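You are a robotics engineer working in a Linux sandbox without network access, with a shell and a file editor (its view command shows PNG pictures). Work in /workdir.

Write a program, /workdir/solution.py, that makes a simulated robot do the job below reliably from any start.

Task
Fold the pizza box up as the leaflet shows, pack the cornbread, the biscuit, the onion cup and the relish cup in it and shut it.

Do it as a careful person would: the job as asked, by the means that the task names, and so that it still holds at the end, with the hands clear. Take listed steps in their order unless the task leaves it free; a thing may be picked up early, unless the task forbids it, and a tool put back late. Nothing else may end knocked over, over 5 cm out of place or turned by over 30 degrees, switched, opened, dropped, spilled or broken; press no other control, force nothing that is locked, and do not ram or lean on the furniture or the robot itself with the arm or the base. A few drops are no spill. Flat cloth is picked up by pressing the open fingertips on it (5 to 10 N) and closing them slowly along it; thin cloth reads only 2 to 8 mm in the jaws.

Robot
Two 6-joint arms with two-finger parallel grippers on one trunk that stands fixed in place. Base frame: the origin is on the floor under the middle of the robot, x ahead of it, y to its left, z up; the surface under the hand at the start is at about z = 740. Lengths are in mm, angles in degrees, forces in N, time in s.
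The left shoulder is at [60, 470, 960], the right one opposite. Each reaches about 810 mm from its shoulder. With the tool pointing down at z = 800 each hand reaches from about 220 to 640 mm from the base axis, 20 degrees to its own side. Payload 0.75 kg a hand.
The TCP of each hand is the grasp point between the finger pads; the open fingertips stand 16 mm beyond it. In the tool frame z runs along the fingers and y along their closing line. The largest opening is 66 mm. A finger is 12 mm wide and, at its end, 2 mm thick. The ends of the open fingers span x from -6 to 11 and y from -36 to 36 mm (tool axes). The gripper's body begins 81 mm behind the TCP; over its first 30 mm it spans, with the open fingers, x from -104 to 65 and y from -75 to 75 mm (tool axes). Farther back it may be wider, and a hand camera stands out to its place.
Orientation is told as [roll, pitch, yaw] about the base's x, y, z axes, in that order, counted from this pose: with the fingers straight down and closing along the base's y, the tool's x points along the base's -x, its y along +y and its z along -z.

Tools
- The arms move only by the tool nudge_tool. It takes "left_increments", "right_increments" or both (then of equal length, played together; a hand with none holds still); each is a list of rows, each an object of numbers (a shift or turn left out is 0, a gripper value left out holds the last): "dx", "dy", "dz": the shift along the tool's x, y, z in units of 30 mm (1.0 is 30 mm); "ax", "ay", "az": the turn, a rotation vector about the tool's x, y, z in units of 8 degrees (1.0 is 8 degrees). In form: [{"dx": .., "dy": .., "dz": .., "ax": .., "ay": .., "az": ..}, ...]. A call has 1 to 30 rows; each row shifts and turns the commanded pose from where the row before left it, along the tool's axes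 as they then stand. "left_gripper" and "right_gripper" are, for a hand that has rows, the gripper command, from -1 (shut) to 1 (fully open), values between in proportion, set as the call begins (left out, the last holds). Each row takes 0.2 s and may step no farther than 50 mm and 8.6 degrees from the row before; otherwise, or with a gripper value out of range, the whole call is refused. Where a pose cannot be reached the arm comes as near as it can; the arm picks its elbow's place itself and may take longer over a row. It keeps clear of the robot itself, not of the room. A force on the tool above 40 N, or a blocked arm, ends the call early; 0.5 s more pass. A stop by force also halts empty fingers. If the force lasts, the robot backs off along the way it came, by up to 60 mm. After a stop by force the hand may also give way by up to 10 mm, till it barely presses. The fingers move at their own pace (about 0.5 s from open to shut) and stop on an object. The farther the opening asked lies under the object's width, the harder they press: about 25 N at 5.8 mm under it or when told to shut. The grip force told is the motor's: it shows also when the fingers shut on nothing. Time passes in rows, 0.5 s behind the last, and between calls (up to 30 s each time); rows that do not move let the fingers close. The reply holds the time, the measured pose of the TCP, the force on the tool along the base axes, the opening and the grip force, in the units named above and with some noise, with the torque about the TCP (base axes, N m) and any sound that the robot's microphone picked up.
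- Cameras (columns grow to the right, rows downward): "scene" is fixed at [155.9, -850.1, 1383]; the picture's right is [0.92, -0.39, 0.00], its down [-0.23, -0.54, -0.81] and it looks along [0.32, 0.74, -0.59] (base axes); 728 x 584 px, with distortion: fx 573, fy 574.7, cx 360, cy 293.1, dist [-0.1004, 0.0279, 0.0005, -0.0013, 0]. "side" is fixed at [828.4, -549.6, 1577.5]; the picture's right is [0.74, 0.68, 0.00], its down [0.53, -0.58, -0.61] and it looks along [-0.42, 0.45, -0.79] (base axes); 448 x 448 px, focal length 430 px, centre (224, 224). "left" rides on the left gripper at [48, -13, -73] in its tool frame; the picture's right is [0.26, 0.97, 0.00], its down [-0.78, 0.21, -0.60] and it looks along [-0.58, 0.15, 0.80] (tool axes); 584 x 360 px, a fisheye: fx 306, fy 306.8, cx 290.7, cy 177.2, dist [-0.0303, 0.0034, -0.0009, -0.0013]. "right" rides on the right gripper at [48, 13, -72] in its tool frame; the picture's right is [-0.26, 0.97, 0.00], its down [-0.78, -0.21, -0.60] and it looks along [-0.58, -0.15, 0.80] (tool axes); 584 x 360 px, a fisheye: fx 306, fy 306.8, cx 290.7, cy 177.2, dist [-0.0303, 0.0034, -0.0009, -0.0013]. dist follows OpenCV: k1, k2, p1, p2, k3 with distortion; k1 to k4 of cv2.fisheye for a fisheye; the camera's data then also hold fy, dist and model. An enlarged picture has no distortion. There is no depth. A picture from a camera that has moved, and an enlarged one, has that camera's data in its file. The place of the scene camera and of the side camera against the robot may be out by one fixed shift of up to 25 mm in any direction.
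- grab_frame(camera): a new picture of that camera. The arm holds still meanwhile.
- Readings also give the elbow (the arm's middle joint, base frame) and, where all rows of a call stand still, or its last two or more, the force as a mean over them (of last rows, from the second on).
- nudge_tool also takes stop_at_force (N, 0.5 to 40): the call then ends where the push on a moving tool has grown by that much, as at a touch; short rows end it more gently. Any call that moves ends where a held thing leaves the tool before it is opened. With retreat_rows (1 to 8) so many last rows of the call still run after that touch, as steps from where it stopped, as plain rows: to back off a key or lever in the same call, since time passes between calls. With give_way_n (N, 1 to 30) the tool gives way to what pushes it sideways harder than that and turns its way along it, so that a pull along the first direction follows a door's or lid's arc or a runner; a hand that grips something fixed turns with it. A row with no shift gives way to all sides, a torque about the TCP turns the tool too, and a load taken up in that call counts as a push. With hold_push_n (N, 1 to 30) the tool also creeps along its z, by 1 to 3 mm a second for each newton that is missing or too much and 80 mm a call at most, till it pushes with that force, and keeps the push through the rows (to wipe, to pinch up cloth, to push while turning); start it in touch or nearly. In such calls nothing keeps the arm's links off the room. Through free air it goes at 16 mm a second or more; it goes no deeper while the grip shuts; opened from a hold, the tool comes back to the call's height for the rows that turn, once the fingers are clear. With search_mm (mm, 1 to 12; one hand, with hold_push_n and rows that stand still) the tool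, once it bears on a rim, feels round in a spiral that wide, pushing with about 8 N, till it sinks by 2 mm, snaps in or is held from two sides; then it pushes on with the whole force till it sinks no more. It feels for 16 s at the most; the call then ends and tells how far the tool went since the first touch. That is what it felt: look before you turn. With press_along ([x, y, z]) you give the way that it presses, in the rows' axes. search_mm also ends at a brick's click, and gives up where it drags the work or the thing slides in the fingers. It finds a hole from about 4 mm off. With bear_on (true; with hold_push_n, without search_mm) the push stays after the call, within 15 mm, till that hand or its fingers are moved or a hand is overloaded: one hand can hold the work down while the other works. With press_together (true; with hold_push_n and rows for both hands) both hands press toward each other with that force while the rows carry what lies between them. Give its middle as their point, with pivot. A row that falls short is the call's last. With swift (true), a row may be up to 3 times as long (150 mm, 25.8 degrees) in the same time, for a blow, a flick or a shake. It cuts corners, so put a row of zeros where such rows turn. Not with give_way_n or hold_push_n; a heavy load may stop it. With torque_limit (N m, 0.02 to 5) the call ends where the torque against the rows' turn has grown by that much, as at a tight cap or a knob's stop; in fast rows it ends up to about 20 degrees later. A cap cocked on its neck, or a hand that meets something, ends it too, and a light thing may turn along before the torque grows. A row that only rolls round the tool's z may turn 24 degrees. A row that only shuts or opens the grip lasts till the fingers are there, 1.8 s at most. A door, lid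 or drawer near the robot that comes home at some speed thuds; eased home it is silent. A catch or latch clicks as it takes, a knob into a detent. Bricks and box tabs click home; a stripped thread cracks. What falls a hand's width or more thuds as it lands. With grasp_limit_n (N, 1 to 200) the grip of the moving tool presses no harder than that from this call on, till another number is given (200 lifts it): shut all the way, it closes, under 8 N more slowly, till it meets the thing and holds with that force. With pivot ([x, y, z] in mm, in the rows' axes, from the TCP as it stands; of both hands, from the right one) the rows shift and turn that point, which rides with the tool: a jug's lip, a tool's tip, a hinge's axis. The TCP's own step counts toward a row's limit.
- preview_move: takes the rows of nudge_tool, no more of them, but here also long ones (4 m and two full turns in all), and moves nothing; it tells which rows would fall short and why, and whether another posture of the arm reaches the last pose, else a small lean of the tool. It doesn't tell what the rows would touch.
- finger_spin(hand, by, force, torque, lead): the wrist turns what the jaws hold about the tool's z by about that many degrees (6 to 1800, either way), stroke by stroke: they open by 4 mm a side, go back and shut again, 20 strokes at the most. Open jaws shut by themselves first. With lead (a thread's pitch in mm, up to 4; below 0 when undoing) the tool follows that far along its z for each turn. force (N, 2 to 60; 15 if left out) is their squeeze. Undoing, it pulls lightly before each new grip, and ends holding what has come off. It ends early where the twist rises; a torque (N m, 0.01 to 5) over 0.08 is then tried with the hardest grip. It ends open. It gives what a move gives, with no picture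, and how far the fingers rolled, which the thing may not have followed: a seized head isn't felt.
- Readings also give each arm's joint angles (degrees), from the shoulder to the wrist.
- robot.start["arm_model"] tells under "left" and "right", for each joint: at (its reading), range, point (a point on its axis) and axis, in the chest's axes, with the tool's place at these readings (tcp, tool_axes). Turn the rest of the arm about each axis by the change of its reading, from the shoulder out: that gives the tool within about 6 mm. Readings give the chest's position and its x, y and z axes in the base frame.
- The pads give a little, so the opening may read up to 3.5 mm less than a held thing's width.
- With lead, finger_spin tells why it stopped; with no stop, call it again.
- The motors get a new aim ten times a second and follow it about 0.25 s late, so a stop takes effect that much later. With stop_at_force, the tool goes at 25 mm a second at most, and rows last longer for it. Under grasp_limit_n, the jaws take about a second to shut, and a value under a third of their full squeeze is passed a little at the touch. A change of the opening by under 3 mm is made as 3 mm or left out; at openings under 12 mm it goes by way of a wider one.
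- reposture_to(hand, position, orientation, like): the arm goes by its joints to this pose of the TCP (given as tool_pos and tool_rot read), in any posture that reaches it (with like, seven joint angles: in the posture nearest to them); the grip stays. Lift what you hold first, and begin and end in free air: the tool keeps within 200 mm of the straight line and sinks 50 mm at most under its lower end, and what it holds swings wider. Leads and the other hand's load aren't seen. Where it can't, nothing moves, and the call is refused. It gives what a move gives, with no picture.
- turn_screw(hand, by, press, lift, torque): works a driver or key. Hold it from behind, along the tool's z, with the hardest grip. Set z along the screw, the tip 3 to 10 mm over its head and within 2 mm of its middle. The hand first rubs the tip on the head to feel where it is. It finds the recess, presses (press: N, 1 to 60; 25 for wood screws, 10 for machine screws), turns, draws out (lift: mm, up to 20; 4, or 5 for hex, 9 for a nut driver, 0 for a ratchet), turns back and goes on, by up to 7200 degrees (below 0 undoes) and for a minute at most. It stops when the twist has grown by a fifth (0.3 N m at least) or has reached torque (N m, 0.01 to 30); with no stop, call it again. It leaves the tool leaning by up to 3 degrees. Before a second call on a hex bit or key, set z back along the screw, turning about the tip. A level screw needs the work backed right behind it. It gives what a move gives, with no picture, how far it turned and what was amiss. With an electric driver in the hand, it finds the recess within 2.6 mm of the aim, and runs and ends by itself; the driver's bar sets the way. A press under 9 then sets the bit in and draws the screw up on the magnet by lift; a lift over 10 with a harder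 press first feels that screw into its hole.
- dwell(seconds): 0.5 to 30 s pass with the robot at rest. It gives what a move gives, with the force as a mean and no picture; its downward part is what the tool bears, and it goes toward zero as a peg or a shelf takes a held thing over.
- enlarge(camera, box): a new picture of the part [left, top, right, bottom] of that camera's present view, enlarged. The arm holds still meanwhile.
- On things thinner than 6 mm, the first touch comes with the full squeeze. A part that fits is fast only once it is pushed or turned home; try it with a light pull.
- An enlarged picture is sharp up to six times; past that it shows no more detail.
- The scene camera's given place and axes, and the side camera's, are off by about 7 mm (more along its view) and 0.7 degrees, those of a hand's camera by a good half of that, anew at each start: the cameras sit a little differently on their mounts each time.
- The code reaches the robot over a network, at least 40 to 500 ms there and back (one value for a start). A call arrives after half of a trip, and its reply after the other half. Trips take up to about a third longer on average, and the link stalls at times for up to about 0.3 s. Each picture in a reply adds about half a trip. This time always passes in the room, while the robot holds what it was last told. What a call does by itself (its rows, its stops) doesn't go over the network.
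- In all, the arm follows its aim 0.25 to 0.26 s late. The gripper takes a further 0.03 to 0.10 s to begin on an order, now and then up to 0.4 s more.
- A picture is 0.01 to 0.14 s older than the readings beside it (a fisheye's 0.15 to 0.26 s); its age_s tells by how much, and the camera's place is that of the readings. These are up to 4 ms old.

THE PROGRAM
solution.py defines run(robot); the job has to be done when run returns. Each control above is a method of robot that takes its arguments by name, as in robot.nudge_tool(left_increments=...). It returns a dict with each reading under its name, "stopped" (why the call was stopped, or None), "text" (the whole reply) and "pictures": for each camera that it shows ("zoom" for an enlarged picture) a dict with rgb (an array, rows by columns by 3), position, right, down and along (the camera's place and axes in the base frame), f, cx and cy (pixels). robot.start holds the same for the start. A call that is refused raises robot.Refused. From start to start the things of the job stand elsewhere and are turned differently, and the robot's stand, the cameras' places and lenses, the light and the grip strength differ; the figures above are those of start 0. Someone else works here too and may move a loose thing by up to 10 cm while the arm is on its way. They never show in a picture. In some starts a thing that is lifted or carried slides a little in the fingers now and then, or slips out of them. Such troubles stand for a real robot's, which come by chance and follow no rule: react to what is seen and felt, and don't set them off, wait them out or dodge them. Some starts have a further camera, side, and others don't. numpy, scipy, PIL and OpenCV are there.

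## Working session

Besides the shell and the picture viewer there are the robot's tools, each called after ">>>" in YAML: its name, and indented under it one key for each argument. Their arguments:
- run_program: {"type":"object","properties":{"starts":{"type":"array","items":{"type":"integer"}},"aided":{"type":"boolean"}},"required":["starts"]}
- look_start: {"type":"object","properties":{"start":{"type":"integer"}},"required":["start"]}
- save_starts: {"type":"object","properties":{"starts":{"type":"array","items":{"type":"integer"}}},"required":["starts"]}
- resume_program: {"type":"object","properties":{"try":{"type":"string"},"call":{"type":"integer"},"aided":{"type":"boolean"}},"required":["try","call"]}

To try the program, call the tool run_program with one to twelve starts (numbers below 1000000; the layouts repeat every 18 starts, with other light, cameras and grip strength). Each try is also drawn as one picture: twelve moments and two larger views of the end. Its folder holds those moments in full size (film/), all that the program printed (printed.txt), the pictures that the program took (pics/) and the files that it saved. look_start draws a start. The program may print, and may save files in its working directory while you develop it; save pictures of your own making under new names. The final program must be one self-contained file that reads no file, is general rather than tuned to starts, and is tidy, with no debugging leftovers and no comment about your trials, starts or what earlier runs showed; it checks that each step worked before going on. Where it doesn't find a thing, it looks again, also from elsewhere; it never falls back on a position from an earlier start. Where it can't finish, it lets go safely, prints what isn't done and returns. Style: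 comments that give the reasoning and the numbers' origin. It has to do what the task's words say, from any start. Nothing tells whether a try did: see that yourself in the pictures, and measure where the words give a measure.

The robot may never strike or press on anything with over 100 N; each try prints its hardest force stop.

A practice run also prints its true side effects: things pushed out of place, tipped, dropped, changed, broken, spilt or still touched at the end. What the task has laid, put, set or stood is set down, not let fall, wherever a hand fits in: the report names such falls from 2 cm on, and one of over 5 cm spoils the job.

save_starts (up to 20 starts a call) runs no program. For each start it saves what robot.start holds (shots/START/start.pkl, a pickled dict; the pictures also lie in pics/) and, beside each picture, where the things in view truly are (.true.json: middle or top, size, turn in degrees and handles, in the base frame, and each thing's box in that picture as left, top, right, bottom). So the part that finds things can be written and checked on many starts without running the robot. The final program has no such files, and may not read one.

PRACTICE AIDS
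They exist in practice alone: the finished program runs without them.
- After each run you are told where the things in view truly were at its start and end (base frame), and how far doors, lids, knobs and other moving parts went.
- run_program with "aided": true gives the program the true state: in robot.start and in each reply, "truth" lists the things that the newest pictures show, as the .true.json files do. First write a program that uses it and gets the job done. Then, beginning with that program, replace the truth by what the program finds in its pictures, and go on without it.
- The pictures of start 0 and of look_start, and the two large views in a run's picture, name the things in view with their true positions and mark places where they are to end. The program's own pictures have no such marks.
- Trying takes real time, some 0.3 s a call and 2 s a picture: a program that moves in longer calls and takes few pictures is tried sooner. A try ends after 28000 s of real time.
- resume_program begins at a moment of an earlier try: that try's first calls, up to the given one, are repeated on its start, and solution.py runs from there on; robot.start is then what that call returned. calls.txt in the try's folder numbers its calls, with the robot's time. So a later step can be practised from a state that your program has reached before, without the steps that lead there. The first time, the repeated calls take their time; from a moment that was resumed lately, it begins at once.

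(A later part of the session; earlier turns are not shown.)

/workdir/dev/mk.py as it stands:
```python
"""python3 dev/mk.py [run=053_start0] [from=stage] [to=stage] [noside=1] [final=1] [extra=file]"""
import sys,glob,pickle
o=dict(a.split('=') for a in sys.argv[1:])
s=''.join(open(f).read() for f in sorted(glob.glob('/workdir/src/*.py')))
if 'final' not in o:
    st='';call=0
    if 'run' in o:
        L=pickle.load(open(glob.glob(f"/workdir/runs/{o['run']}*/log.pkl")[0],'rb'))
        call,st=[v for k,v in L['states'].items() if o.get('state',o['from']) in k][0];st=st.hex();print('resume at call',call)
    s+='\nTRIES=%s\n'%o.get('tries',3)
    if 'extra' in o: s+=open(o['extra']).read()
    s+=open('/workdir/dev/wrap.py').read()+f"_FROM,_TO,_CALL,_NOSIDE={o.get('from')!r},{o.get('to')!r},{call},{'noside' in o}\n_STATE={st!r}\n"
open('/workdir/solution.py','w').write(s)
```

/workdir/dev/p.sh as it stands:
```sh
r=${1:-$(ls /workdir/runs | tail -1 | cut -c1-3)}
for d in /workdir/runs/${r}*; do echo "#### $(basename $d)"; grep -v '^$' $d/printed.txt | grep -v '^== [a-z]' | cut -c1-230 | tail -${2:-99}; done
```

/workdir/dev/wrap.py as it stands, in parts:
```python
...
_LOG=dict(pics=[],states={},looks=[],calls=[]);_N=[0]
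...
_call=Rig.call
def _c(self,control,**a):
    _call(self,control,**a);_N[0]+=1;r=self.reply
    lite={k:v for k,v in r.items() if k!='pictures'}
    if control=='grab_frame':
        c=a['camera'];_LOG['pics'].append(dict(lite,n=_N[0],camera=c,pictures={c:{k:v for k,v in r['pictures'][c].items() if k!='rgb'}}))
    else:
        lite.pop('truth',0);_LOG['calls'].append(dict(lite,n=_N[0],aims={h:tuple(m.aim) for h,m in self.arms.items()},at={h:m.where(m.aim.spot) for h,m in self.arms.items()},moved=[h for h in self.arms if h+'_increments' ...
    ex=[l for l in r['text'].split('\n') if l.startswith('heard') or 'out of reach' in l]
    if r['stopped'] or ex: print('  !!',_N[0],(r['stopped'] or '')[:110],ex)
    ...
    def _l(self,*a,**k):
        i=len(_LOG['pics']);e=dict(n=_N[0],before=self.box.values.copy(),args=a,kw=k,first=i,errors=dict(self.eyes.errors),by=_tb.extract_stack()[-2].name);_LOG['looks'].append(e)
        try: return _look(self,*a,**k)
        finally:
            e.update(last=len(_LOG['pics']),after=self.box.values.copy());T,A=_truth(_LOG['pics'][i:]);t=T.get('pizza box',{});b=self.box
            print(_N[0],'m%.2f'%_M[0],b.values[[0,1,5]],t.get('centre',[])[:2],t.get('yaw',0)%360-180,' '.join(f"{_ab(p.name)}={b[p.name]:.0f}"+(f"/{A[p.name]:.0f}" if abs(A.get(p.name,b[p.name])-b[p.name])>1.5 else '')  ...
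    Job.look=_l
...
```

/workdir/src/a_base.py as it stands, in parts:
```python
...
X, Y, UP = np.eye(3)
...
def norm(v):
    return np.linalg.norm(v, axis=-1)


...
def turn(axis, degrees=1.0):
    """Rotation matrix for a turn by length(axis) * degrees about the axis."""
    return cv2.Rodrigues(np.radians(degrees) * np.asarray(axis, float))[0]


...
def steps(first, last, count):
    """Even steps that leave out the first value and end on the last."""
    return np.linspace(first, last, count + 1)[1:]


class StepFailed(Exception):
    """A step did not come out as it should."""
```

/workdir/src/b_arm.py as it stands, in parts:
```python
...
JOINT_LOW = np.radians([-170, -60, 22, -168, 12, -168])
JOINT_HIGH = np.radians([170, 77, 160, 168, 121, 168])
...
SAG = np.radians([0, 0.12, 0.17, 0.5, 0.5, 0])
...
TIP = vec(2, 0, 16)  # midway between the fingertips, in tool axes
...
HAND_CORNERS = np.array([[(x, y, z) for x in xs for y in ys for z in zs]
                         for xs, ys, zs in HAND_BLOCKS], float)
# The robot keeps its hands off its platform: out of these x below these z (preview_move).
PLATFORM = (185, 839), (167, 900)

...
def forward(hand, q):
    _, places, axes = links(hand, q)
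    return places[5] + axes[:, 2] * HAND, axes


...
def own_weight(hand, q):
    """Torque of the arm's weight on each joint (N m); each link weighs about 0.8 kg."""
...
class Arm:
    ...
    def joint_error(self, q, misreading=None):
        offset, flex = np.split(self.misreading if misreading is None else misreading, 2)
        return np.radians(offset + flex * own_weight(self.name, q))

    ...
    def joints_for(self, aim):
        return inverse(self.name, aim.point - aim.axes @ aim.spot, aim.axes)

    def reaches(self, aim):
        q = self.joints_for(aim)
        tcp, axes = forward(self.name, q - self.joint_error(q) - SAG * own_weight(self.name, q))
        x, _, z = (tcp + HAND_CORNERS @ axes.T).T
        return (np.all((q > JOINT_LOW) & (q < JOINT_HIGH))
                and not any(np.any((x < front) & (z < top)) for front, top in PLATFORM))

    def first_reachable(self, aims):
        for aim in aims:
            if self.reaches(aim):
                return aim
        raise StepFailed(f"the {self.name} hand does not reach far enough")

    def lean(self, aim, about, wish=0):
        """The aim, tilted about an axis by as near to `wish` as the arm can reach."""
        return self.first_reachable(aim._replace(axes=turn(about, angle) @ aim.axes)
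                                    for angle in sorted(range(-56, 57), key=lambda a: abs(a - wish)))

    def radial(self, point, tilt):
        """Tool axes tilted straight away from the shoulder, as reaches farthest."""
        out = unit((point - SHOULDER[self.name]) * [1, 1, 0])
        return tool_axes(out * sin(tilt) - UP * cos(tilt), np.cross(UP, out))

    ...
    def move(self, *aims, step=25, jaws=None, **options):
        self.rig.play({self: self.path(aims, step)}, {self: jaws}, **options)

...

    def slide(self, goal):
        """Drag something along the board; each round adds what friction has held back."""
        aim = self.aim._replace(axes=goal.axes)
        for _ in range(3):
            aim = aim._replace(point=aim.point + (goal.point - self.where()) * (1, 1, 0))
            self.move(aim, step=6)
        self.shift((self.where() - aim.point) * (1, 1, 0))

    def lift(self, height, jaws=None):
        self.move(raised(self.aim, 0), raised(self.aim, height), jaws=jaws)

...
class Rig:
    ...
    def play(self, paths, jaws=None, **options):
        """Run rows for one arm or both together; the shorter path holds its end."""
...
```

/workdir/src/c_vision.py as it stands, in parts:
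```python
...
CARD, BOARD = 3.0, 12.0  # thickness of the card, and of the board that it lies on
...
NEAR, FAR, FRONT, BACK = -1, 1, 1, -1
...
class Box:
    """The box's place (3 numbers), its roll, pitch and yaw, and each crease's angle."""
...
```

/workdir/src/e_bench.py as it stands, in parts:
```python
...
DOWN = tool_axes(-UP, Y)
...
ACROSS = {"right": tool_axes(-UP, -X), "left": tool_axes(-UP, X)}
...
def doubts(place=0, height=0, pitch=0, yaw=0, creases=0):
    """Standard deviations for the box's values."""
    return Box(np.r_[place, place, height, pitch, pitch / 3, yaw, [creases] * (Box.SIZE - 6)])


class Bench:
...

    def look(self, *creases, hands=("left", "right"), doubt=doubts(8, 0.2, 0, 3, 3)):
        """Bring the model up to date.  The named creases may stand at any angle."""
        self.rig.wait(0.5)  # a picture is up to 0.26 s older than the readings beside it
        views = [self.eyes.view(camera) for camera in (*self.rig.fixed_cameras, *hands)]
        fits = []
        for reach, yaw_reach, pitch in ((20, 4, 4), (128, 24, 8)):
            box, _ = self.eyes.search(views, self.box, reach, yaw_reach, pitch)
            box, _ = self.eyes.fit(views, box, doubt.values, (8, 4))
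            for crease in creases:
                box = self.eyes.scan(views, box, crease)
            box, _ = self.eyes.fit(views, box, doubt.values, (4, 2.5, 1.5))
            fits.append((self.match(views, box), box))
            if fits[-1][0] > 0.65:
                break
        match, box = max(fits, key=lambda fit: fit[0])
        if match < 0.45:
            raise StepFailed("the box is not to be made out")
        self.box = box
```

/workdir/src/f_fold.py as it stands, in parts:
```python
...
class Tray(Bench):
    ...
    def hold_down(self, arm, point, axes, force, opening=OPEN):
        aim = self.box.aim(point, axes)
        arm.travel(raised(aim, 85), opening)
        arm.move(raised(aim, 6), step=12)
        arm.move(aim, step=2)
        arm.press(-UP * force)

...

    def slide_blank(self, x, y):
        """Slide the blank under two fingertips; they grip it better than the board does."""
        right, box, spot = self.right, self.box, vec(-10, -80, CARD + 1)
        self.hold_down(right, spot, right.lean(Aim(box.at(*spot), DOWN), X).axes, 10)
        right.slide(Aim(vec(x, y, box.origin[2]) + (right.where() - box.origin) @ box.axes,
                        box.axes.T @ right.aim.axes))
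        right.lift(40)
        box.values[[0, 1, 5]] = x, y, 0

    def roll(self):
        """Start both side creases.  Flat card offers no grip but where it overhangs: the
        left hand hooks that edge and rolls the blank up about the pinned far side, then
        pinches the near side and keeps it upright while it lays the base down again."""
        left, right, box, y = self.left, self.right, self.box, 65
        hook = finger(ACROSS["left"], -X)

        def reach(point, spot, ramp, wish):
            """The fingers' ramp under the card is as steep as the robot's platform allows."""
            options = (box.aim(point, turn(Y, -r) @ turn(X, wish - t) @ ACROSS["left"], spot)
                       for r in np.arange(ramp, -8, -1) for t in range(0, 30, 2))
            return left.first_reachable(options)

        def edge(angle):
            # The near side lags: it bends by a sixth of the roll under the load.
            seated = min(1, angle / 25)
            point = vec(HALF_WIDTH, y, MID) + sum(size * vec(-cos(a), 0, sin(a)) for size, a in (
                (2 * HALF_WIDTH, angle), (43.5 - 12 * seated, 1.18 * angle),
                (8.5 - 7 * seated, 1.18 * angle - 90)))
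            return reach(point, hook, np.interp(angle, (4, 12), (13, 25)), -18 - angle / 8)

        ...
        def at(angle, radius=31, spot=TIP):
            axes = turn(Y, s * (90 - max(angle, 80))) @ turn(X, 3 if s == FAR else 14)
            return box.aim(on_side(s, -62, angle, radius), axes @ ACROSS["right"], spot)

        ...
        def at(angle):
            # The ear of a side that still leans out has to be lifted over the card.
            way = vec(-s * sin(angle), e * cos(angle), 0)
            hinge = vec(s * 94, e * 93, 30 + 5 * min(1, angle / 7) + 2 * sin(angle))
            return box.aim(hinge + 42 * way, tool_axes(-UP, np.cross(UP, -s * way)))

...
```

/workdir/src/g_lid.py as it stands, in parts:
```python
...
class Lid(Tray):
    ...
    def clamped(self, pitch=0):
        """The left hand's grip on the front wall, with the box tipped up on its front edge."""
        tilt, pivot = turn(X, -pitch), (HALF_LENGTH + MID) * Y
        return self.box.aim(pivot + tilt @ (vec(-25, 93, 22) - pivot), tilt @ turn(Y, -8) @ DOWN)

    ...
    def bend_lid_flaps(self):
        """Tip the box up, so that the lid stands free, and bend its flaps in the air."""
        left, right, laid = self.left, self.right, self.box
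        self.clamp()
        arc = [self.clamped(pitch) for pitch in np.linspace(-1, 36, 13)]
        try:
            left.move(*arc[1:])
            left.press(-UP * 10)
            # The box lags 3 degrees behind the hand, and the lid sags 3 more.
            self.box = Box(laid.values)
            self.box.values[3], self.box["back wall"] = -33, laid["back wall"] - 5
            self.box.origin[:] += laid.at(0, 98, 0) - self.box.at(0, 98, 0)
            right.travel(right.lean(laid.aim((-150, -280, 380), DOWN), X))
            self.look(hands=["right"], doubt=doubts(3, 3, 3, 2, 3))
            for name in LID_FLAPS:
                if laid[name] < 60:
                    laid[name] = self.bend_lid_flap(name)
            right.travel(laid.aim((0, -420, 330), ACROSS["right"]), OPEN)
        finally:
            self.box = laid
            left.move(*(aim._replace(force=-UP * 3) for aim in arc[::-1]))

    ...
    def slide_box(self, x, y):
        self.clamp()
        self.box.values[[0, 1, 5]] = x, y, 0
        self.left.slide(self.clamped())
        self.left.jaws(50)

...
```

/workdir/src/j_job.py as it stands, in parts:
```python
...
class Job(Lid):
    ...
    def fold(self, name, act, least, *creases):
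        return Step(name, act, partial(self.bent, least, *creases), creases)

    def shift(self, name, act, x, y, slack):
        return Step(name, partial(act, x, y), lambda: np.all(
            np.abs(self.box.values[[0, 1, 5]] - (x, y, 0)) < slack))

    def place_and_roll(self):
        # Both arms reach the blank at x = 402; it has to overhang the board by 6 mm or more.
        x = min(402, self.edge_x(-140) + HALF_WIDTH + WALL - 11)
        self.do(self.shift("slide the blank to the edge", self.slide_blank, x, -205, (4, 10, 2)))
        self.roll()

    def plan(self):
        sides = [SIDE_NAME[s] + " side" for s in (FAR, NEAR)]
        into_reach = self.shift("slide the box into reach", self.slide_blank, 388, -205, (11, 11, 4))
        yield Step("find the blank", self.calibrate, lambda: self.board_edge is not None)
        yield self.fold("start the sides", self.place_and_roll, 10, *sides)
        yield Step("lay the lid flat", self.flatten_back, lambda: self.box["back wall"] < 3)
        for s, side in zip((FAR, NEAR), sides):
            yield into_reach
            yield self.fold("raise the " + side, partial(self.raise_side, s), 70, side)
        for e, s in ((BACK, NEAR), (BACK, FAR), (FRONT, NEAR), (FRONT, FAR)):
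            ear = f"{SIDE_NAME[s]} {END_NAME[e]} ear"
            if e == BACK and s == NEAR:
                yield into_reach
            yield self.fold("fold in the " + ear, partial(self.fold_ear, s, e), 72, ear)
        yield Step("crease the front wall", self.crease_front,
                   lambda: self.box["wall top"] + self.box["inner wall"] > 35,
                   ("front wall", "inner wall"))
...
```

>>> run_program:
  starts: [0,4,12]
  aided: true

```text
start 0: the program crashed; ended at 1091 s after 541 calls; force stops 0; side effects: none; picture: runs/057_start0/film.png
truly, at the start (base frame, mm): pizza box middle [452.0, -150.0, 753.0], turned -179.0 degrees; cornbread middle [334.0, 158.0, 770.0], turned -68.0 degrees; pizza box inside top [452.0, -151.0, 755.0], turned -179.0 degrees; biscuit middle [406.0, 170.0, 769.0], turned 103.0 degrees; onion cup middle [490.0, 164.0, 766.0], turned 91.0 degrees; relish cup middle [569.0, 165.0, 766.0], turned 91.0 degrees; sheet pan middle [435.0, 220.0, 757.0], turned 126.0 degrees; pizza box right side middle [334.0, -151.0, 753.0], turned to 0.0 degrees (shut 90.0, open 0.0); pizza box right front ear middle [333.0, -29.0, 753.0], turned to -0.0 degrees (shut 90.0, open 0.0); black packing board middle [453.0, -171.0, 746.0], turned -89.0 degrees; pizza box front wall middle [451.0, -26.0, 753.0], turned to -0.0 degrees (shut 90.0, open 0.0); pizza box right back ear middle [336.0, -274.0, 753.0], turned to 0.0 degrees (shut 90.0, open 0.0); pizza box inner wall middle [450.0, 33.0, 753.0], turned to 0.0 degrees (shut 90.0, open 0.0); pizza box wall top middle [451.0, 3.0, 753.0], turned to -0.0 degrees (shut 90.0, open 0.0); pizza box back wall middle [454.0, -273.0, 753.0], turned to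 -0.0 degrees (shut 90.0, open 0.0); pizza box left side middle [570.0, -148.0, 753.0], turned to 0.0 degrees (shut 90.0, open 0.0)
truly, at the end (base frame, mm): cornbread middle [333.0, 159.0, 770.0], turned -68.0 degrees; biscuit middle [406.0, 170.0, 769.0], turned 103.0 degrees; onion cup middle [489.0, 165.0, 766.0], turned 91.0 degrees; relish cup middle [568.0, 165.0, 766.0], turned 91.0 degrees; pizza box wall top middle [382.0, 36.0, 807.0], turned to 88.0 degrees (shut 90.0, open 0.0); sheet pan middle [434.0, 221.0, 757.0], turned 126.0 degrees; pizza box front wall middle [382.0, 39.0, 780.0], turned to 89.5 degrees (shut 90.0, open 0.0); pizza box inner wall middle [382.0, 32.0, 781.0], turned to 91.2 degrees (shut 90.0, open 0.0); pizza box lid middle [380.0, -64.0, 803.0], turned to 92.9 degrees (shut 90.0, open 0.0); pizza box right lid wing middle [295.0, -59.0, 782.0], turned to 95.9 degrees (shut 90.0, open 0.0); pizza box right side middle [288.0, -56.0, 780.0], turned to 89.6 degrees (shut 90.0, open 0.0); pizza box left lid wing middle [465.0, -63.0, 782.0], turned to 96.1 degrees (shut 90.0, open 0.0); pizza box left side middle [472.0, -60.0, 780.0], turned to 89.5 degrees (shut 90.0, open 0.0); pizza box back wall middle [378.0, -155.0, 780.0], turned to 89.2 degrees (shut 90.0, open 0.0); black packing board middle [452.0, -171.0, 746.0], turned -89.0 degrees
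truly, parts that move: pizza box right side turns from 90 (shut) to 0 (open) degrees: 0 at the start, 0 to 138.4 on the way, 89.6 at the end; pizza box right front ear turns from 90 (shut) to 0 (open) degrees: -0 at the start, -5.6 to 145 on the way, 89.6 at the end; pizza box front wall turns from 90 (shut) to 0 (open) degrees: -0 at the start, -5.7 to 90.4 on the way, 89.5 at the end; pizza box right back ear turns from 90 (shut) to 0 (open) degrees: 0 at the start, -5.8 to 150.9 on the way, 86.1 at the end; pizza box inner wall turns from 90 (shut) to 0 (open) degrees: 0 at the start, 0 to 109.8 on the way, 91.2 at the end; pizza box wall top turns from 90 (shut) to 0 (open) degrees: -0 at the start, -0.2 to 94.6 on the way, 88 at the end; pizza box back wall turns from 90 (shut) to 0 (open) degrees: -0 at the start, -0 to 90.4 on the way, 89.2 at the end; pizza box left side turns from 90 (shut) to 0 (open) degrees: 0 at the start, 0 to 138.5 on the way, 89.5 at the end
=-3 lf=-3/0 ns=77 nfe=83 nbe=85 fs=78 ffe=81 fbe=85
== crease the front wall 274 t497 real629
290 m0.74 [ 383.3 -120.3   -0.9] [383.0, -122.0] -1.0 fw=31/19 wt=7/13 iw=7/13 bw=2 ns=80 nw=-2 nfe=78/83 nbe=85 fs=76/79 fwg=2 ffe=80 fbe=83
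315 m0.77 [ 382.5 -121.5   -0.5] [382.0, -122.0] -1.0 fw=32 wt=40/50 iw=9/1 bw=5 l=-3/-1 ns=78 nfe=81/83 nbe=87 fs=76 ffe=80 fbe=85
== roll the inner wall into its slots 315 t576 real756
  !! 347  ['heard: click, click']
364 m0.80 [ 381.1 -116.9   -0.9] [380.0, -118.0] -1.0 fw=88 wt=88/95 iw=91/85 bw=3 l=-2 ns=87 nfe=80/90 nbe=85 fs=90 ffe=79/90 fbe=83
== bend up the lid's flaps 364 t706 real964
374 m0.82 [378.2 -98.9  -1.7] [378.0, -98.0] -2.0 fw=81/90 wt=80/94 iw=92/86 bw=5/2 l=-7 ns=87/90 nfe=79 nbe=82/86 fs=87/90 ffe=76 fbe=82
411 m0.78 [ 380.1 -113.4   -1.9] [379.0, -114.0] -2.0 fw=87/90 wt=69/92 iw=106/87 bw=2 lf=77 ns=87/90 nw=74 nfe=80 nbe=83 fs=90 fwg=73 ffe=79 fbe=83
== set the far wing upright 411 t830 real1161
442 m0.77 [ 378.8 -117.3   -2.6] [378.0, -118.0] -3.0 fw=88/90 wt=59/91 iw=114/88 lf=76/78 ns=87/90 nw=74 nfe=80 nbe=84 fs=89 fwg=96 ffe=80 fbe=82
== set the near wing upright 442 t889 real1255
473 m0.76 [ 379.8 -120.4   -2.9] [378.0, -122.0] -3.0 fw=88/90 wt=55/90 iw=118/89 lf=75/78 ns=87/90 nw=91/96 nfe=80 nbe=83 fs=89 fwg=96 ffe=80 fbe=82
== slide the box to the food 473 t948 real1352
489 m0.78 [382.2 -56.8  -0.4] [381.0, -58.0] -1.0 fw=88/90 wt=57/89 iw=117/90 l=-1 lf=76/78 ns=87/90 nw=92/96 nfe=81 nbe=84 fs=89 fwg=95 ffe=78 fbe=83
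== crease the back wall 489 t975 real1380
515 m0.77 [382.1 -55.4  -1. ] [381.0, -57.0] -1.0 fw=88/90 wt=52/88 iw=120/91 bw=38 l=13/12 lf=80/78 ns=87/90 nw=96 nfe=82 nbe=84 fs=88 fwg=94/96 ffe=80 fbe=84
== shut the lid 515 t1035 real1475
541 m0.81 [381.  -57.1  -1. ] [380.0, -58.0] -1.0 fw=88/90 wt=59/88 iw=130/91 bw=89 l=93 lf=116/87 ns=91/90 nw=116/96 nfe=80 nbe=83 fs=89 fwg=81/96 ffe=78 fbe=81
== ALL DONE 541 real1558
Traceback (most recent call last):
  File "solution.py", line 1461, in run
    _LOG['states']['end']=(_N[0],_save(j));_pk.dump(_LOG,open('log.pkl','wb'));print('\n'*3000)
                                           ~~~~~~~~^^^^^^^^^^^^^^^^^^^^^^^^^^^
_pickle.PicklingError: Can't pickle <class '<run_path>.Box'>: import of module '<run_path>' failed

start 4: the program ran to its end; ended at 223 s after 150 calls; force stops 0; side effects: none; picture: runs/057_start4/film.png
truly, at the start (base frame, mm): pizza box middle [494.0, -171.0, 753.0], turned -179.0 degrees; cornbread middle [351.0, 140.0, 776.0], turned -86.0 degrees; pizza box inside top [494.0, -173.0, 755.0], turned -179.0 degrees; biscuit middle [431.0, 141.0, 769.0], turned 91.0 degrees; onion cup middle [530.0, 143.0, 766.0], turned 91.0 degrees; relish cup middle [609.0, 144.0, 766.0], turned 91.0 degrees; pizza box right side middle [376.0, -173.0, 753.0], turned to -0.0 degrees (shut 90.0, open 0.0); pizza box right back ear middle [378.0, -296.0, 753.0], turned to 0.0 degrees (shut 90.0, open 0.0); pizza box right front ear middle [374.0, -51.0, 753.0], turned to -0.0 degrees (shut 90.0, open 0.0); black packing board middle [494.0, -193.0, 746.0], turned -89.0 degrees; sheet pan middle [493.0, 218.0, 757.0], turned -46.0 degrees; pizza box back wall middle [496.0, -294.0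, 753.0], turned to 0.0 degrees (shut 90.0, open 0.0); pizza box front wall middle [492.0, -48.0, 753.0], turned to -0.0 degrees (shut 90.0, open 0.0); pizza box wall top middle [492.0, -18.0, 753.0], turned to 0.0 degrees (shut 90.0, open 0.0); pizza box inner wall middle [491.0, 11.0, 753.0], turned to 0.0 degrees (shut 90.0, open 0.0); pizza box right lid wing middle [390.0, -418.0, 753.0], turned to 0.0 degrees (shut 90.0, open 0.0)
truly, at the end (base frame, mm): pizza box middle [394.0, -211.0, 753.0], turned -178.0 degrees; cornbread middle [351.0, 140.0, 776.0], turned -86.0 degrees; pizza box inside top [394.0, -213.0, 755.0], turned -178.0 degrees; biscuit middle [431.0, 141.0, 769.0], turned 91.0 degrees; onion cup middle [530.0, 143.0, 766.0], turned 91.0 degrees; relish cup middle [609.0, 144.0, 766.0], turned 91.0 degrees; pizza box inner wall middle [386.0, -29.0, 754.0], turned to 0.0 degrees (shut 90.0, open 0.0); pizza box lid middle [404.0, -452.0, 753.0], turned to 0.0 degrees (shut 90.0, open 0.0); pizza box right lid wing middle [297.0, -460.0, 753.0], turned to 0.0 degrees (shut 90.0, open 0.0); pizza box wall top middle [387.0, -58.0, 753.0], turned to 0.0 degrees (shut 90.0, open 0.0); pizza box front wall middle [389.0, -88.0, 753.0], turned to 0.0 degrees (shut 90.0, open 0.0); pizza box lid flap middle [409.0, -566.0, 753.0], turned to 0.0 degrees (shut 90.0, open 0.0); pizza box back wall middle [399.0, -334.0, 753.0], turned to -0.0 degrees (shut 90.0, open 0.0); pizza box right back ear middle [281.0, -339.0, 754.0], turned to 0.0 degrees (shut 90.0, open 0.0); pizza box right front ear middle [271.0, -94.0, 754.0], turned to 0.0 degrees (shut 90.0, open 0.0); pizza box left lid wing middle [512.0, -451.0, 754.0], turned to 0.0 degrees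 (shut 90.0, open 0.0)
truly, parts that move: pizza box right side turns from 90 (shut) to 0 (open) degrees: -0 at the start, -0 to -0 on the way, 0 at the end; pizza box right back ear turns from 90 (shut) to 0 (open) degrees: 0 at the start, 0 to 0 on the way, 0 at the end; pizza box right front ear turns from 90 (shut) to 0 (open) degrees: -0 at the start, -0 to -0 on the way, 0 at the end; pizza box back wall turns from 90 (shut) to 0 (open) degrees: 0 at the start, 0 to 0 on the way, -0 at the end; pizza box front wall turns from 90 (shut) to 0 (open) degrees: -0 at the start, -0 to -0 on the way, 0 at the end; pizza box wall top turns from 90 (shut) to 0 (open) degrees: 0 at the start, 0 to 0 on the way, 0 at the end; pizza box inner wall turns from 90 (shut) to 0 (open) degrees: 0 at the start, 0 to 0 on the way, 0 at the end; pizza box right lid wing turns from 90 (shut) to 0 (open) degrees: 0 at the start, 0 to 0 on the way, 0 at the end

start 12: the program ran to its end; ended at 192 s after 132 calls; force stops 0; side effects: none; picture: runs/057_start12/film.png
truly, at the start (base frame, mm): pizza box middle [408.0, -102.0, 754.0], turned 180.0 degrees; cornbread middle [305.0, 183.0, 774.0], turned -78.0 degrees; pizza box inside top [408.0, -104.0, 755.0], turned 180.0 degrees; biscuit middle [379.0, 199.0, 769.0], turned 102.0 degrees; onion cup middle [452.0, 222.0, 773.0], turned 101.0 degrees; relish cup middle [528.0, 209.0, 766.0], turned 89.0 degrees; pizza box right side middle [289.0, -102.0, 754.0], turned to -0.0 degrees (shut 90.0, open 0.0); pizza box right front ear middle [290.0, 21.0, 754.0], turned to -0.0 degrees (shut 90.0, open 0.0); pizza box front wall middle [408.0, 21.0, 754.0], turned to -0.0 degrees (shut 90.0,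 open 0.0); black packing board middle [408.0, -124.0, 746.0], turned -90.0 degrees; pizza box wall top middle [408.0, 51.0, 754.0], turned to 0.0 degrees (shut 90.0, open 0.0); pizza box inner wall middle [408.0, 81.0, 753.0], turned to 0.0 degrees (shut 90.0, open 0.0); pizza box right back ear middle [289.0, -224.0, 753.0], turned to 0.0 degrees (shut 90.0, open 0.0); pizza box back wall middle [407.0, -225.0, 753.0], turned to 0.0 degrees (shut 90.0, open 0.0); pizza box left side middle [526.0, -102.0, 754.0], turned to -0.0 degrees (shut 90.0, open 0.0); pizza box left front ear middle [526.0, 20.0, 754.0], turned to -0.0 degrees (shut 90.0, open 0.0)
truly, at the end (base frame, mm): pizza box middle [372.0, -200.0, 753.0], turned -179.0 degrees; cornbread middle [306.0, 183.0, 774.0], turned -78.0 degrees; pizza box inside top [372.0, -202.0, 755.0], turned -179.0 degrees; biscuit middle [380.0, 199.0, 769.0], turned 102.0 degrees; onion cup middle [452.0, 222.0, 773.0], turned 101.0 degrees; relish cup middle [528.0, 209.0, 766.0], turned 89.0 degrees; pizza box lid middle [378.0, -441.0, 753.0], turned to -0.0 degrees (shut 90.0, open 0.0); pizza box inner wall middle [367.0, -17.0, 753.0], turned to 0.0 degrees (shut 90.0, open 0.0); pizza box right lid wing middle [270.0, -447.0, 754.0], turned to 0.0 degrees (shut 90.0, open 0.0); pizza box wall top middle [368.0, -47.0, 753.0], turned to 0.0 degrees (shut 90.0, open 0.0); pizza box lid flap middle [381.0, -554.0, 753.0], turned to -0.0 degrees (shut 90.0, open 0.0); pizza box left lid wing middle [486.0, -442.0, 754.0], turned to 0.0 degrees (shut 90.0, open 0.0); pizza box back wall middle [375.0, -323.0, 753.0], turned to -0.0 degrees (shut 90.0, open 0.0); pizza box front wall middle [368.0, -77.0, 753.0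], turned to 0.0 degrees (shut 90.0, open 0.0); pizza box right back ear middle [257.0, -325.0, 754.0], turned to 0.0 degrees (shut 90.0, open 0.0); pizza box left back ear middle [493.0, -319.0, 754.0], turned to 0.0 degrees (shut 90.0, open 0.0)
truly, parts that move: pizza box right side turns from 90 (shut) to 0 (open) degrees: -0 at the start, -0 to -0 on the way, 0 at the end; pizza box right front ear turns from 90 (shut) to 0 (open) degrees: -0 at the start, -0 to -0 on the way, 0 at the end; pizza box front wall turns from 90 (shut) to 0 (open) degrees: -0 at the start, -0 to -0 on the way, 0 at the end; pizza box wall top turns from 90 (shut) to 0 (open) degrees: 0 at the start, 0 to 0 on the way, 0 at the end; pizza box inner wall turns from 90 (shut) to 0 (open) degrees: 0 at the start, 0 to 0 on the way, 0 at the end; pizza box right back ear turns from 90 (shut) to 0 (open) degrees: 0 at the start, 0 to 0 on the way, 0 at the end; pizza box back wall turns from 90 (shut) to 0 (open) degrees: 0 at the start, 0 to 0 on the way, -0 at the end; pizza box left side turns from 90 (shut) to 0 (open) degrees: -0 at the start, -0 to -0 on the way, -0 at the end
```

```bash
cd /workdir && sh dev/p.sh
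```

```text
#### 057_start0
64 m0.98 [ 453.4 -148.4    0.8] [452.0, -150.0] 1.0 
81 m0.84 [ 413.6 -190.5    0.3] [413.0, -192.0] 0.0 bw=-2/-0 l=2/-0 lf=-4/-0 ns=12 nfe=-5/0 nbe=-6/0
98 m0.86 [ 403.2 -201.5    0.4] [402.0, -203.0] 0.0 lf=-2/-0
125 m0.73 [ 397.9 -194.4    1.2] [397.0, -195.0] 1.0 bw=2/4 l=0/-2 ns=49 nw=7/0 nbe=-3 fs=25 fwg=3/1
150 m0.76 [ 400.3 -197.6    1. ] [400.0, -198.0] 1.0 fw=2/0 iw=-2/-0 bw=2 l=-1 ns=49 nw=8/0 nbe=-2 fs=78 fwg=3 fbe=-2
167 m0.79 [ 388.3 -204.3    0.6] [388.0, -205.0] 0.0 fw=2 iw=-2/-0 ns=48 nbe=-2 fs=78 fwg=3 fbe=-2
192 m0.81 [ 387.5 -206.1   -0.1] [387.0, -207.0] 0.0 fw=2 iw=-3/-0 bw=2 l=-1 lf=-2/0 ns=79 fs=77 fwg=2 fbe=-2
213 m0.81 [ 386.1 -206.5   -0.9] [385.0, -208.0] -1.0 iw=-2/1 bw=2 l=-2 ns=79 nbe=86 fs=77 fwg=2 fbe=-2
233 m0.81 [ 386.7 -208.5   -1.5] [386.0, -210.0] -2.0 iw=-2/0 bw=3 l=-3 lf=-2/0 ns=79 nbe=86 fs=78 fbe=85
253 m0.82 [ 386.2 -209.5   -2.5] [385.0, -211.0] -3.0 fw=2 iw=-2/0 bw=3 l=-3 lf=-3/0 ns=78 nfe=81 nbe=85 fs=78 fbe=85
274 m0.82 [ 393.8 -211.5   -0.8] [393.0, -213.0] -1.0 fw=3/-1 wt=-2/0 iw=-3/0 bw=3 l=-3 lf=-3/0 ns=77 nfe=83 nbe=85 fs=78 ffe=81 fbe=85
290 m0.74 [ 383.3 -120.3   -0.9] [383.0, -122.0] -1.0 fw=31/19 wt=7/13 iw=7/13 bw=2 ns=80 nw=-2 nfe=78/83 nbe=85 fs=76/79 fwg=2 ffe=80 fbe=83
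315 m0.77 [ 382.5 -121.5   -0.5] [382.0, -122.0] -1.0 fw=32 wt=40/50 iw=9/1 bw=5 l=-3/-1 ns=78 nfe=81/83 nbe=87 fs=76 ffe=80 fbe=85
  !! 347  ['heard: click, click']
364 m0.80 [ 381.1 -116.9   -0.9] [380.0, -118.0] -1.0 fw=88 wt=88/95 iw=91/85 bw=3 l=-2 ns=87 nfe=80/90 nbe=85 fs=90 ffe=79/90 fbe=83
374 m0.82 [378.2 -98.9  -1.7] [378.0, -98.0] -2.0 fw=81/90 wt=80/94 iw=92/86 bw=5/2 l=-7 ns=87/90 nfe=79 nbe=82/86 fs=87/90 ffe=76 fbe=82
411 m0.78 [ 380.1 -113.4   -1.9] [379.0, -114.0] -2.0 fw=87/90 wt=69/92 iw=106/87 bw=2 lf=77 ns=87/90 nw=74 nfe=80 nbe=83 fs=90 fwg=73 ffe=79 fbe=83
442 m0.77 [ 378.8 -117.3   -2.6] [378.0, -118.0] -3.0 fw=88/90 wt=59/91 iw=114/88 lf=76/78 ns=87/90 nw=74 nfe=80 nbe=84 fs=89 fwg=96 ffe=80 fbe=82
473 m0.76 [ 379.8 -120.4   -2.9] [378.0, -122.0] -3.0 fw=88/90 wt=55/90 iw=118/89 lf=75/78 ns=87/90 nw=91/96 nfe=80 nbe=83 fs=89 fwg=96 ffe=80 fbe=82
489 m0.78 [382.2 -56.8  -0.4] [381.0, -58.0] -1.0 fw=88/90 wt=57/89 iw=117/90 l=-1 lf=76/78 ns=87/90 nw=92/96 nfe=81 nbe=84 fs=89 fwg=95 ffe=78 fbe=83
515 m0.77 [382.1 -55.4  -1. ] [381.0, -57.0] -1.0 fw=88/90 wt=52/88 iw=120/91 bw=38 l=13/12 lf=80/78 ns=87/90 nw=96 nfe=82 nbe=84 fs=88 fwg=94/96 ffe=80 fbe=84
541 m0.81 [381.  -57.1  -1. ] [380.0, -58.0] -1.0 fw=88/90 wt=59/88 iw=130/91 bw=89 l=93 lf=116/87 ns=91/90 nw=116/96 nfe=80 nbe=83 fs=89 fwg=81/96 ffe=78 fbe=81
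== ALL DONE 541 real1558
Traceback (most recent call last):
  File "solution.py", line 1461, in run
    _LOG['states']['end']=(_N[0],_save(j));_pk.dump(_LOG,open('log.pkl','wb'));print('\n'*3000)
                                           ~~~~~~~~^^^^^^^^^^^^^^^^^^^^^^^^^^^
_pickle.PicklingError: Can't pickle <class '<run_path>.Box'>: import of module '<run_path>' failed
#### 057_start12
64 m0.97 [ 409.2 -103.    -0.4] [408.0, -102.0] 0.0 nw=-2/0
81 m0.85 [ 384.2 -172.1    0.6] [383.0, -171.0] 1.0 lf=-3/0 ns=-2 nw=-2/0
98 m0.83 [ 374.3 -198.9    1. ] [373.0, -198.0] 1.0 ns=-2
  !! 104  ["left hand out of reach, approached as far as the arm can: row 7 (row 7: the arm would meet the robot's body; short by 5.0 mm and 0.0 degrees)"]
Trouble (start the sides): a pose was out of reach
113 m0.85 [ 373.6 -199.5    1. ] [372.0, -199.0] 1.0 ns=-2
  !! 119  ["left hand out of reach, approached as far as the arm can: row 7 (row 7: the arm would meet the robot's body; short by 5.0 mm and 0.0 degrees)"]
Trouble (start the sides): a pose was out of reach
128 m0.83 [ 372.9 -200.4    1.1] [372.0, -200.0] 1.0 ns=-2
FAILED 128 StepFailed('could not start the sides') [('do', 1402)]
#### 057_start4
64 m0.96 [ 498.8 -165.     1.1] [494.0, -171.0] 1.0 
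81 m0.91 [ 417.1 -196.4    2.8] [412.0, -202.0] 3.0 
98 m0.93 [ 400.5 -205.3    2.7] [395.0, -211.0] 3.0 
Trouble (start the sides): could not slide the blank to the edge
105 m0.93 [ 400.5 -205.2    2.7] [395.0, -211.0] 3.0 
122 m0.93 [ 396.2 -206.8    2.7] [391.0, -213.0] 3.0 
139 m0.92 [ 398.9 -205.4    2.6] [394.0, -211.0] 2.0 
Trouble (start the sides): could not slide the blank to the edge
146 m0.93 [ 398.9 -205.4    2.6] [394.0, -211.0] 2.0 
FAILED 146 StepFailed('could not start the sides') [('do', 1402)]
```

```bash
cd /workdir; python3 - <<'EOF'
def sub(p,*pairs):
    s=open(p).read()
    for a,b in zip(pairs[::2],pairs[1::2]):
        if isinstance(a,tuple):
            i=s.index(a[0]);j=s.index(a[1],i);s=s[:i]+b+s[j:]
        else:
            assert a in s,a;s=s.replace(a,b)
    open(p,'w').write(s)
import inspect
open('/workdir/dev/sub.py','w').write('''def sub(p,*pairs):
    s=open(p).read()
    for a,b in zip(pairs[::2],pairs[1::2]):
        if isinstance(a,tuple):
            i=s.index(a[0]);j=s.index(a[1],i) if a[1] else len(s);s=s[:i]+b+s[j:]
        else:
            assert a in s,a;s=s.replace(a,b)
    open(p,'w').write(s)
''')
sub('src/b_arm.py',('    def reaches(','    def radial('),'''    def reaches(self, aim):
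        q = self.joints_for(aim)
        return np.all((q > JOINT_LOW) & (q < JOINT_HIGH))

    def clears_platform(self, aim):
        q = self.joints_for(aim)
        tcp, axes = forward(self.name, q - self.joint_error(q) - SAG * own_weight(self.name, q))
        x, _, z = (tcp + HAND_CORNERS @ axes.T).T
        return not any(np.any((x < front) & (z < top)) for front, top in PLATFORM)

    def lean(self, aim, about, wish=0):
        """The aim, tilted about an axis by as near to `wish` as the arm can reach."""
        for angle in sorted(range(-56, 57), key=lambda a: abs(a - wish)):
            tilted = aim._replace(axes=turn(about, angle) @ aim.axes)
            if self.reaches(tilted):
                return tilted
        raise StepFailed(f"the {self.name} hand cannot reach {aim.point.round()}")

''',('    def slide(','    def lift('),'')
sub('src/f_fold.py',('    def slide_blank(','    def roll('),'''    def slide_blank(self, x, y):
        """Slide the blank under the fingertips, which hold it a little better than the
        board does: it follows them for four fifths of the way.  To turn it takes two hands."""
        box, goal = self.box, Box(self.box.values)
        goal.values[[0, 1, 5]] = x, y, 0
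        holds = {self.right: ((-10, -120, CARD + 1), turn(Y, -10) @ DOWN)}
        helping = (-10, 175, CARD + 1), self.left.radial(box.at(-10, 175, 0), 30)
        if abs(box.values[5]) > 2.5 and self.left.reaches(box.aim(*helping)):
            holds[self.left] = helping
        for arm, hold in holds.items():
            self.hold_down(arm, *hold, 10)
        way = goal.values - box.values
        shares = steps(0, 1.25, 2 + int(norm(way[:2]) / 5 + abs(way[5])))
        self.rig.play({arm: [Box(box.values + way * k).aim(*hold, TIP, -UP * 10) for k in shares]
                       for arm, hold in holds.items()})
        self.box = goal

''',('            options = (box','        def edge('),'''            for slope in np.arange(ramp, -12, -1):
                aim = left.lean(box.aim(point, turn(Y, -slope) @ ACROSS["left"], spot),
                                box.axes @ turn(Y, -slope) @ X, wish)
                if left.clears_platform(aim):
                    break
            return aim

''')
sub('src/j_job.py',"WALL - 11)","WALL - 12)","(4, 10, 2)","(5, 15, 4)",
"""        into_reach = self.shift("slide the box into reach", self.slide_blank, 388, -205, (11, 11, 4))
""","""        into_reach = partial(self.shift, "slide the box into reach", self.slide_blank, 388, -205)
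""","""            yield into_reach
            yield self.fold("raise""","""            yield into_reach((22 if s == FAR else 13, 15, 5))
            yield self.fold("raise""","""                yield into_reach
""","""                yield into_reach((13, 15, 5))
""")
sub('src/e_bench.py','''doubt=doubts(8, 0.2, 0, 3, 3)):
        """Bring the model up to date.  The named creases may stand at any angle."""
''','''lifted=False):
        """Bring the model up to date.  The named creases may stand at any angle."""
        doubt = doubts(3, 3, 3, 2, 0.2) if lifted else doubts(8, 0, 0, 3, 0.2)
        for crease in (*creases, "back wall"):
            doubt[crease] = 4
''')
sub('src/g_lid.py',"doubt=doubts(3, 3, 3, 2, 3)","lifted=True","self.left.slide(self.clamped())","self.left.move(self.clamped(), step=8)")
sub('dev/wrap.py',"    _call(self,control,**a);_N[0]+=1","    t=_tm.time();_call(self,control,**a);k=a.get('camera',control);_T[k]=_T.get(k,0)+_tm.time()-t;_N[0]+=1","_N=[0]\n","_N=[0];_T={}\n","    _LOG['states']['end']","    print({k:round(v) for k,v in _T.items()},'cpu',round(_tm.process_time()))\n    _LOG['states']['end']",
"if max(abs(b[p.name]),abs(A.get(p.name,0)))>1.5))","if p.name in a or abs(A.get(p.name,b[p.name])-b[p.name])>6))")
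EOF
python3 dev/dry2.py 0 11 12 && python3 dev/mk.py
```

```text
layout 0
   37 [('place_and_roll', 24), ('roll', 80)] {'PLATFORM left': 6}
   49 [('place_and_roll', 24), ('roll', 91)] {'PLATFORM left': 3}
   50 [('place_and_roll', 24), ('roll', 92)] {'PLATFORM left': 2}
   148 [('fold_ear', 158)] {'CLOSE': 14}
calls 380 time 1033
layout 11
   38 [('place_and_roll', 24), ('roll', 80)] {'PLATFORM left': 6}
   50 [('place_and_roll', 24), ('roll', 91)] {'PLATFORM left': 3}
   51 [('place_and_roll', 24), ('roll', 92)] {'PLATFORM left': 2}
   149 [('fold_ear', 158)] {'CLOSE': 14}
calls 381 time 1040
layout 12
   37 [('place_and_roll', 24), ('roll', 80)] {'PLATFORM left': 6}
   38 [('place_and_roll', 24), ('roll', 81)] {'PLATFORM left': 3}
   39 [('place_and_roll', 24), ('roll', 82)] {'PLATFORM left': 3}
   148 [('fold_ear', 158)] {'CLOSE': 14}
calls 380 time 1035
```

```bash
cd /workdir && sed -i 's/PLATFORM = (185, 839), (167, 900)/PLATFORM = (187, 843), (167, 900)/' src/b_arm.py && python3 dev/mk.py
```

```text
(no output)
```

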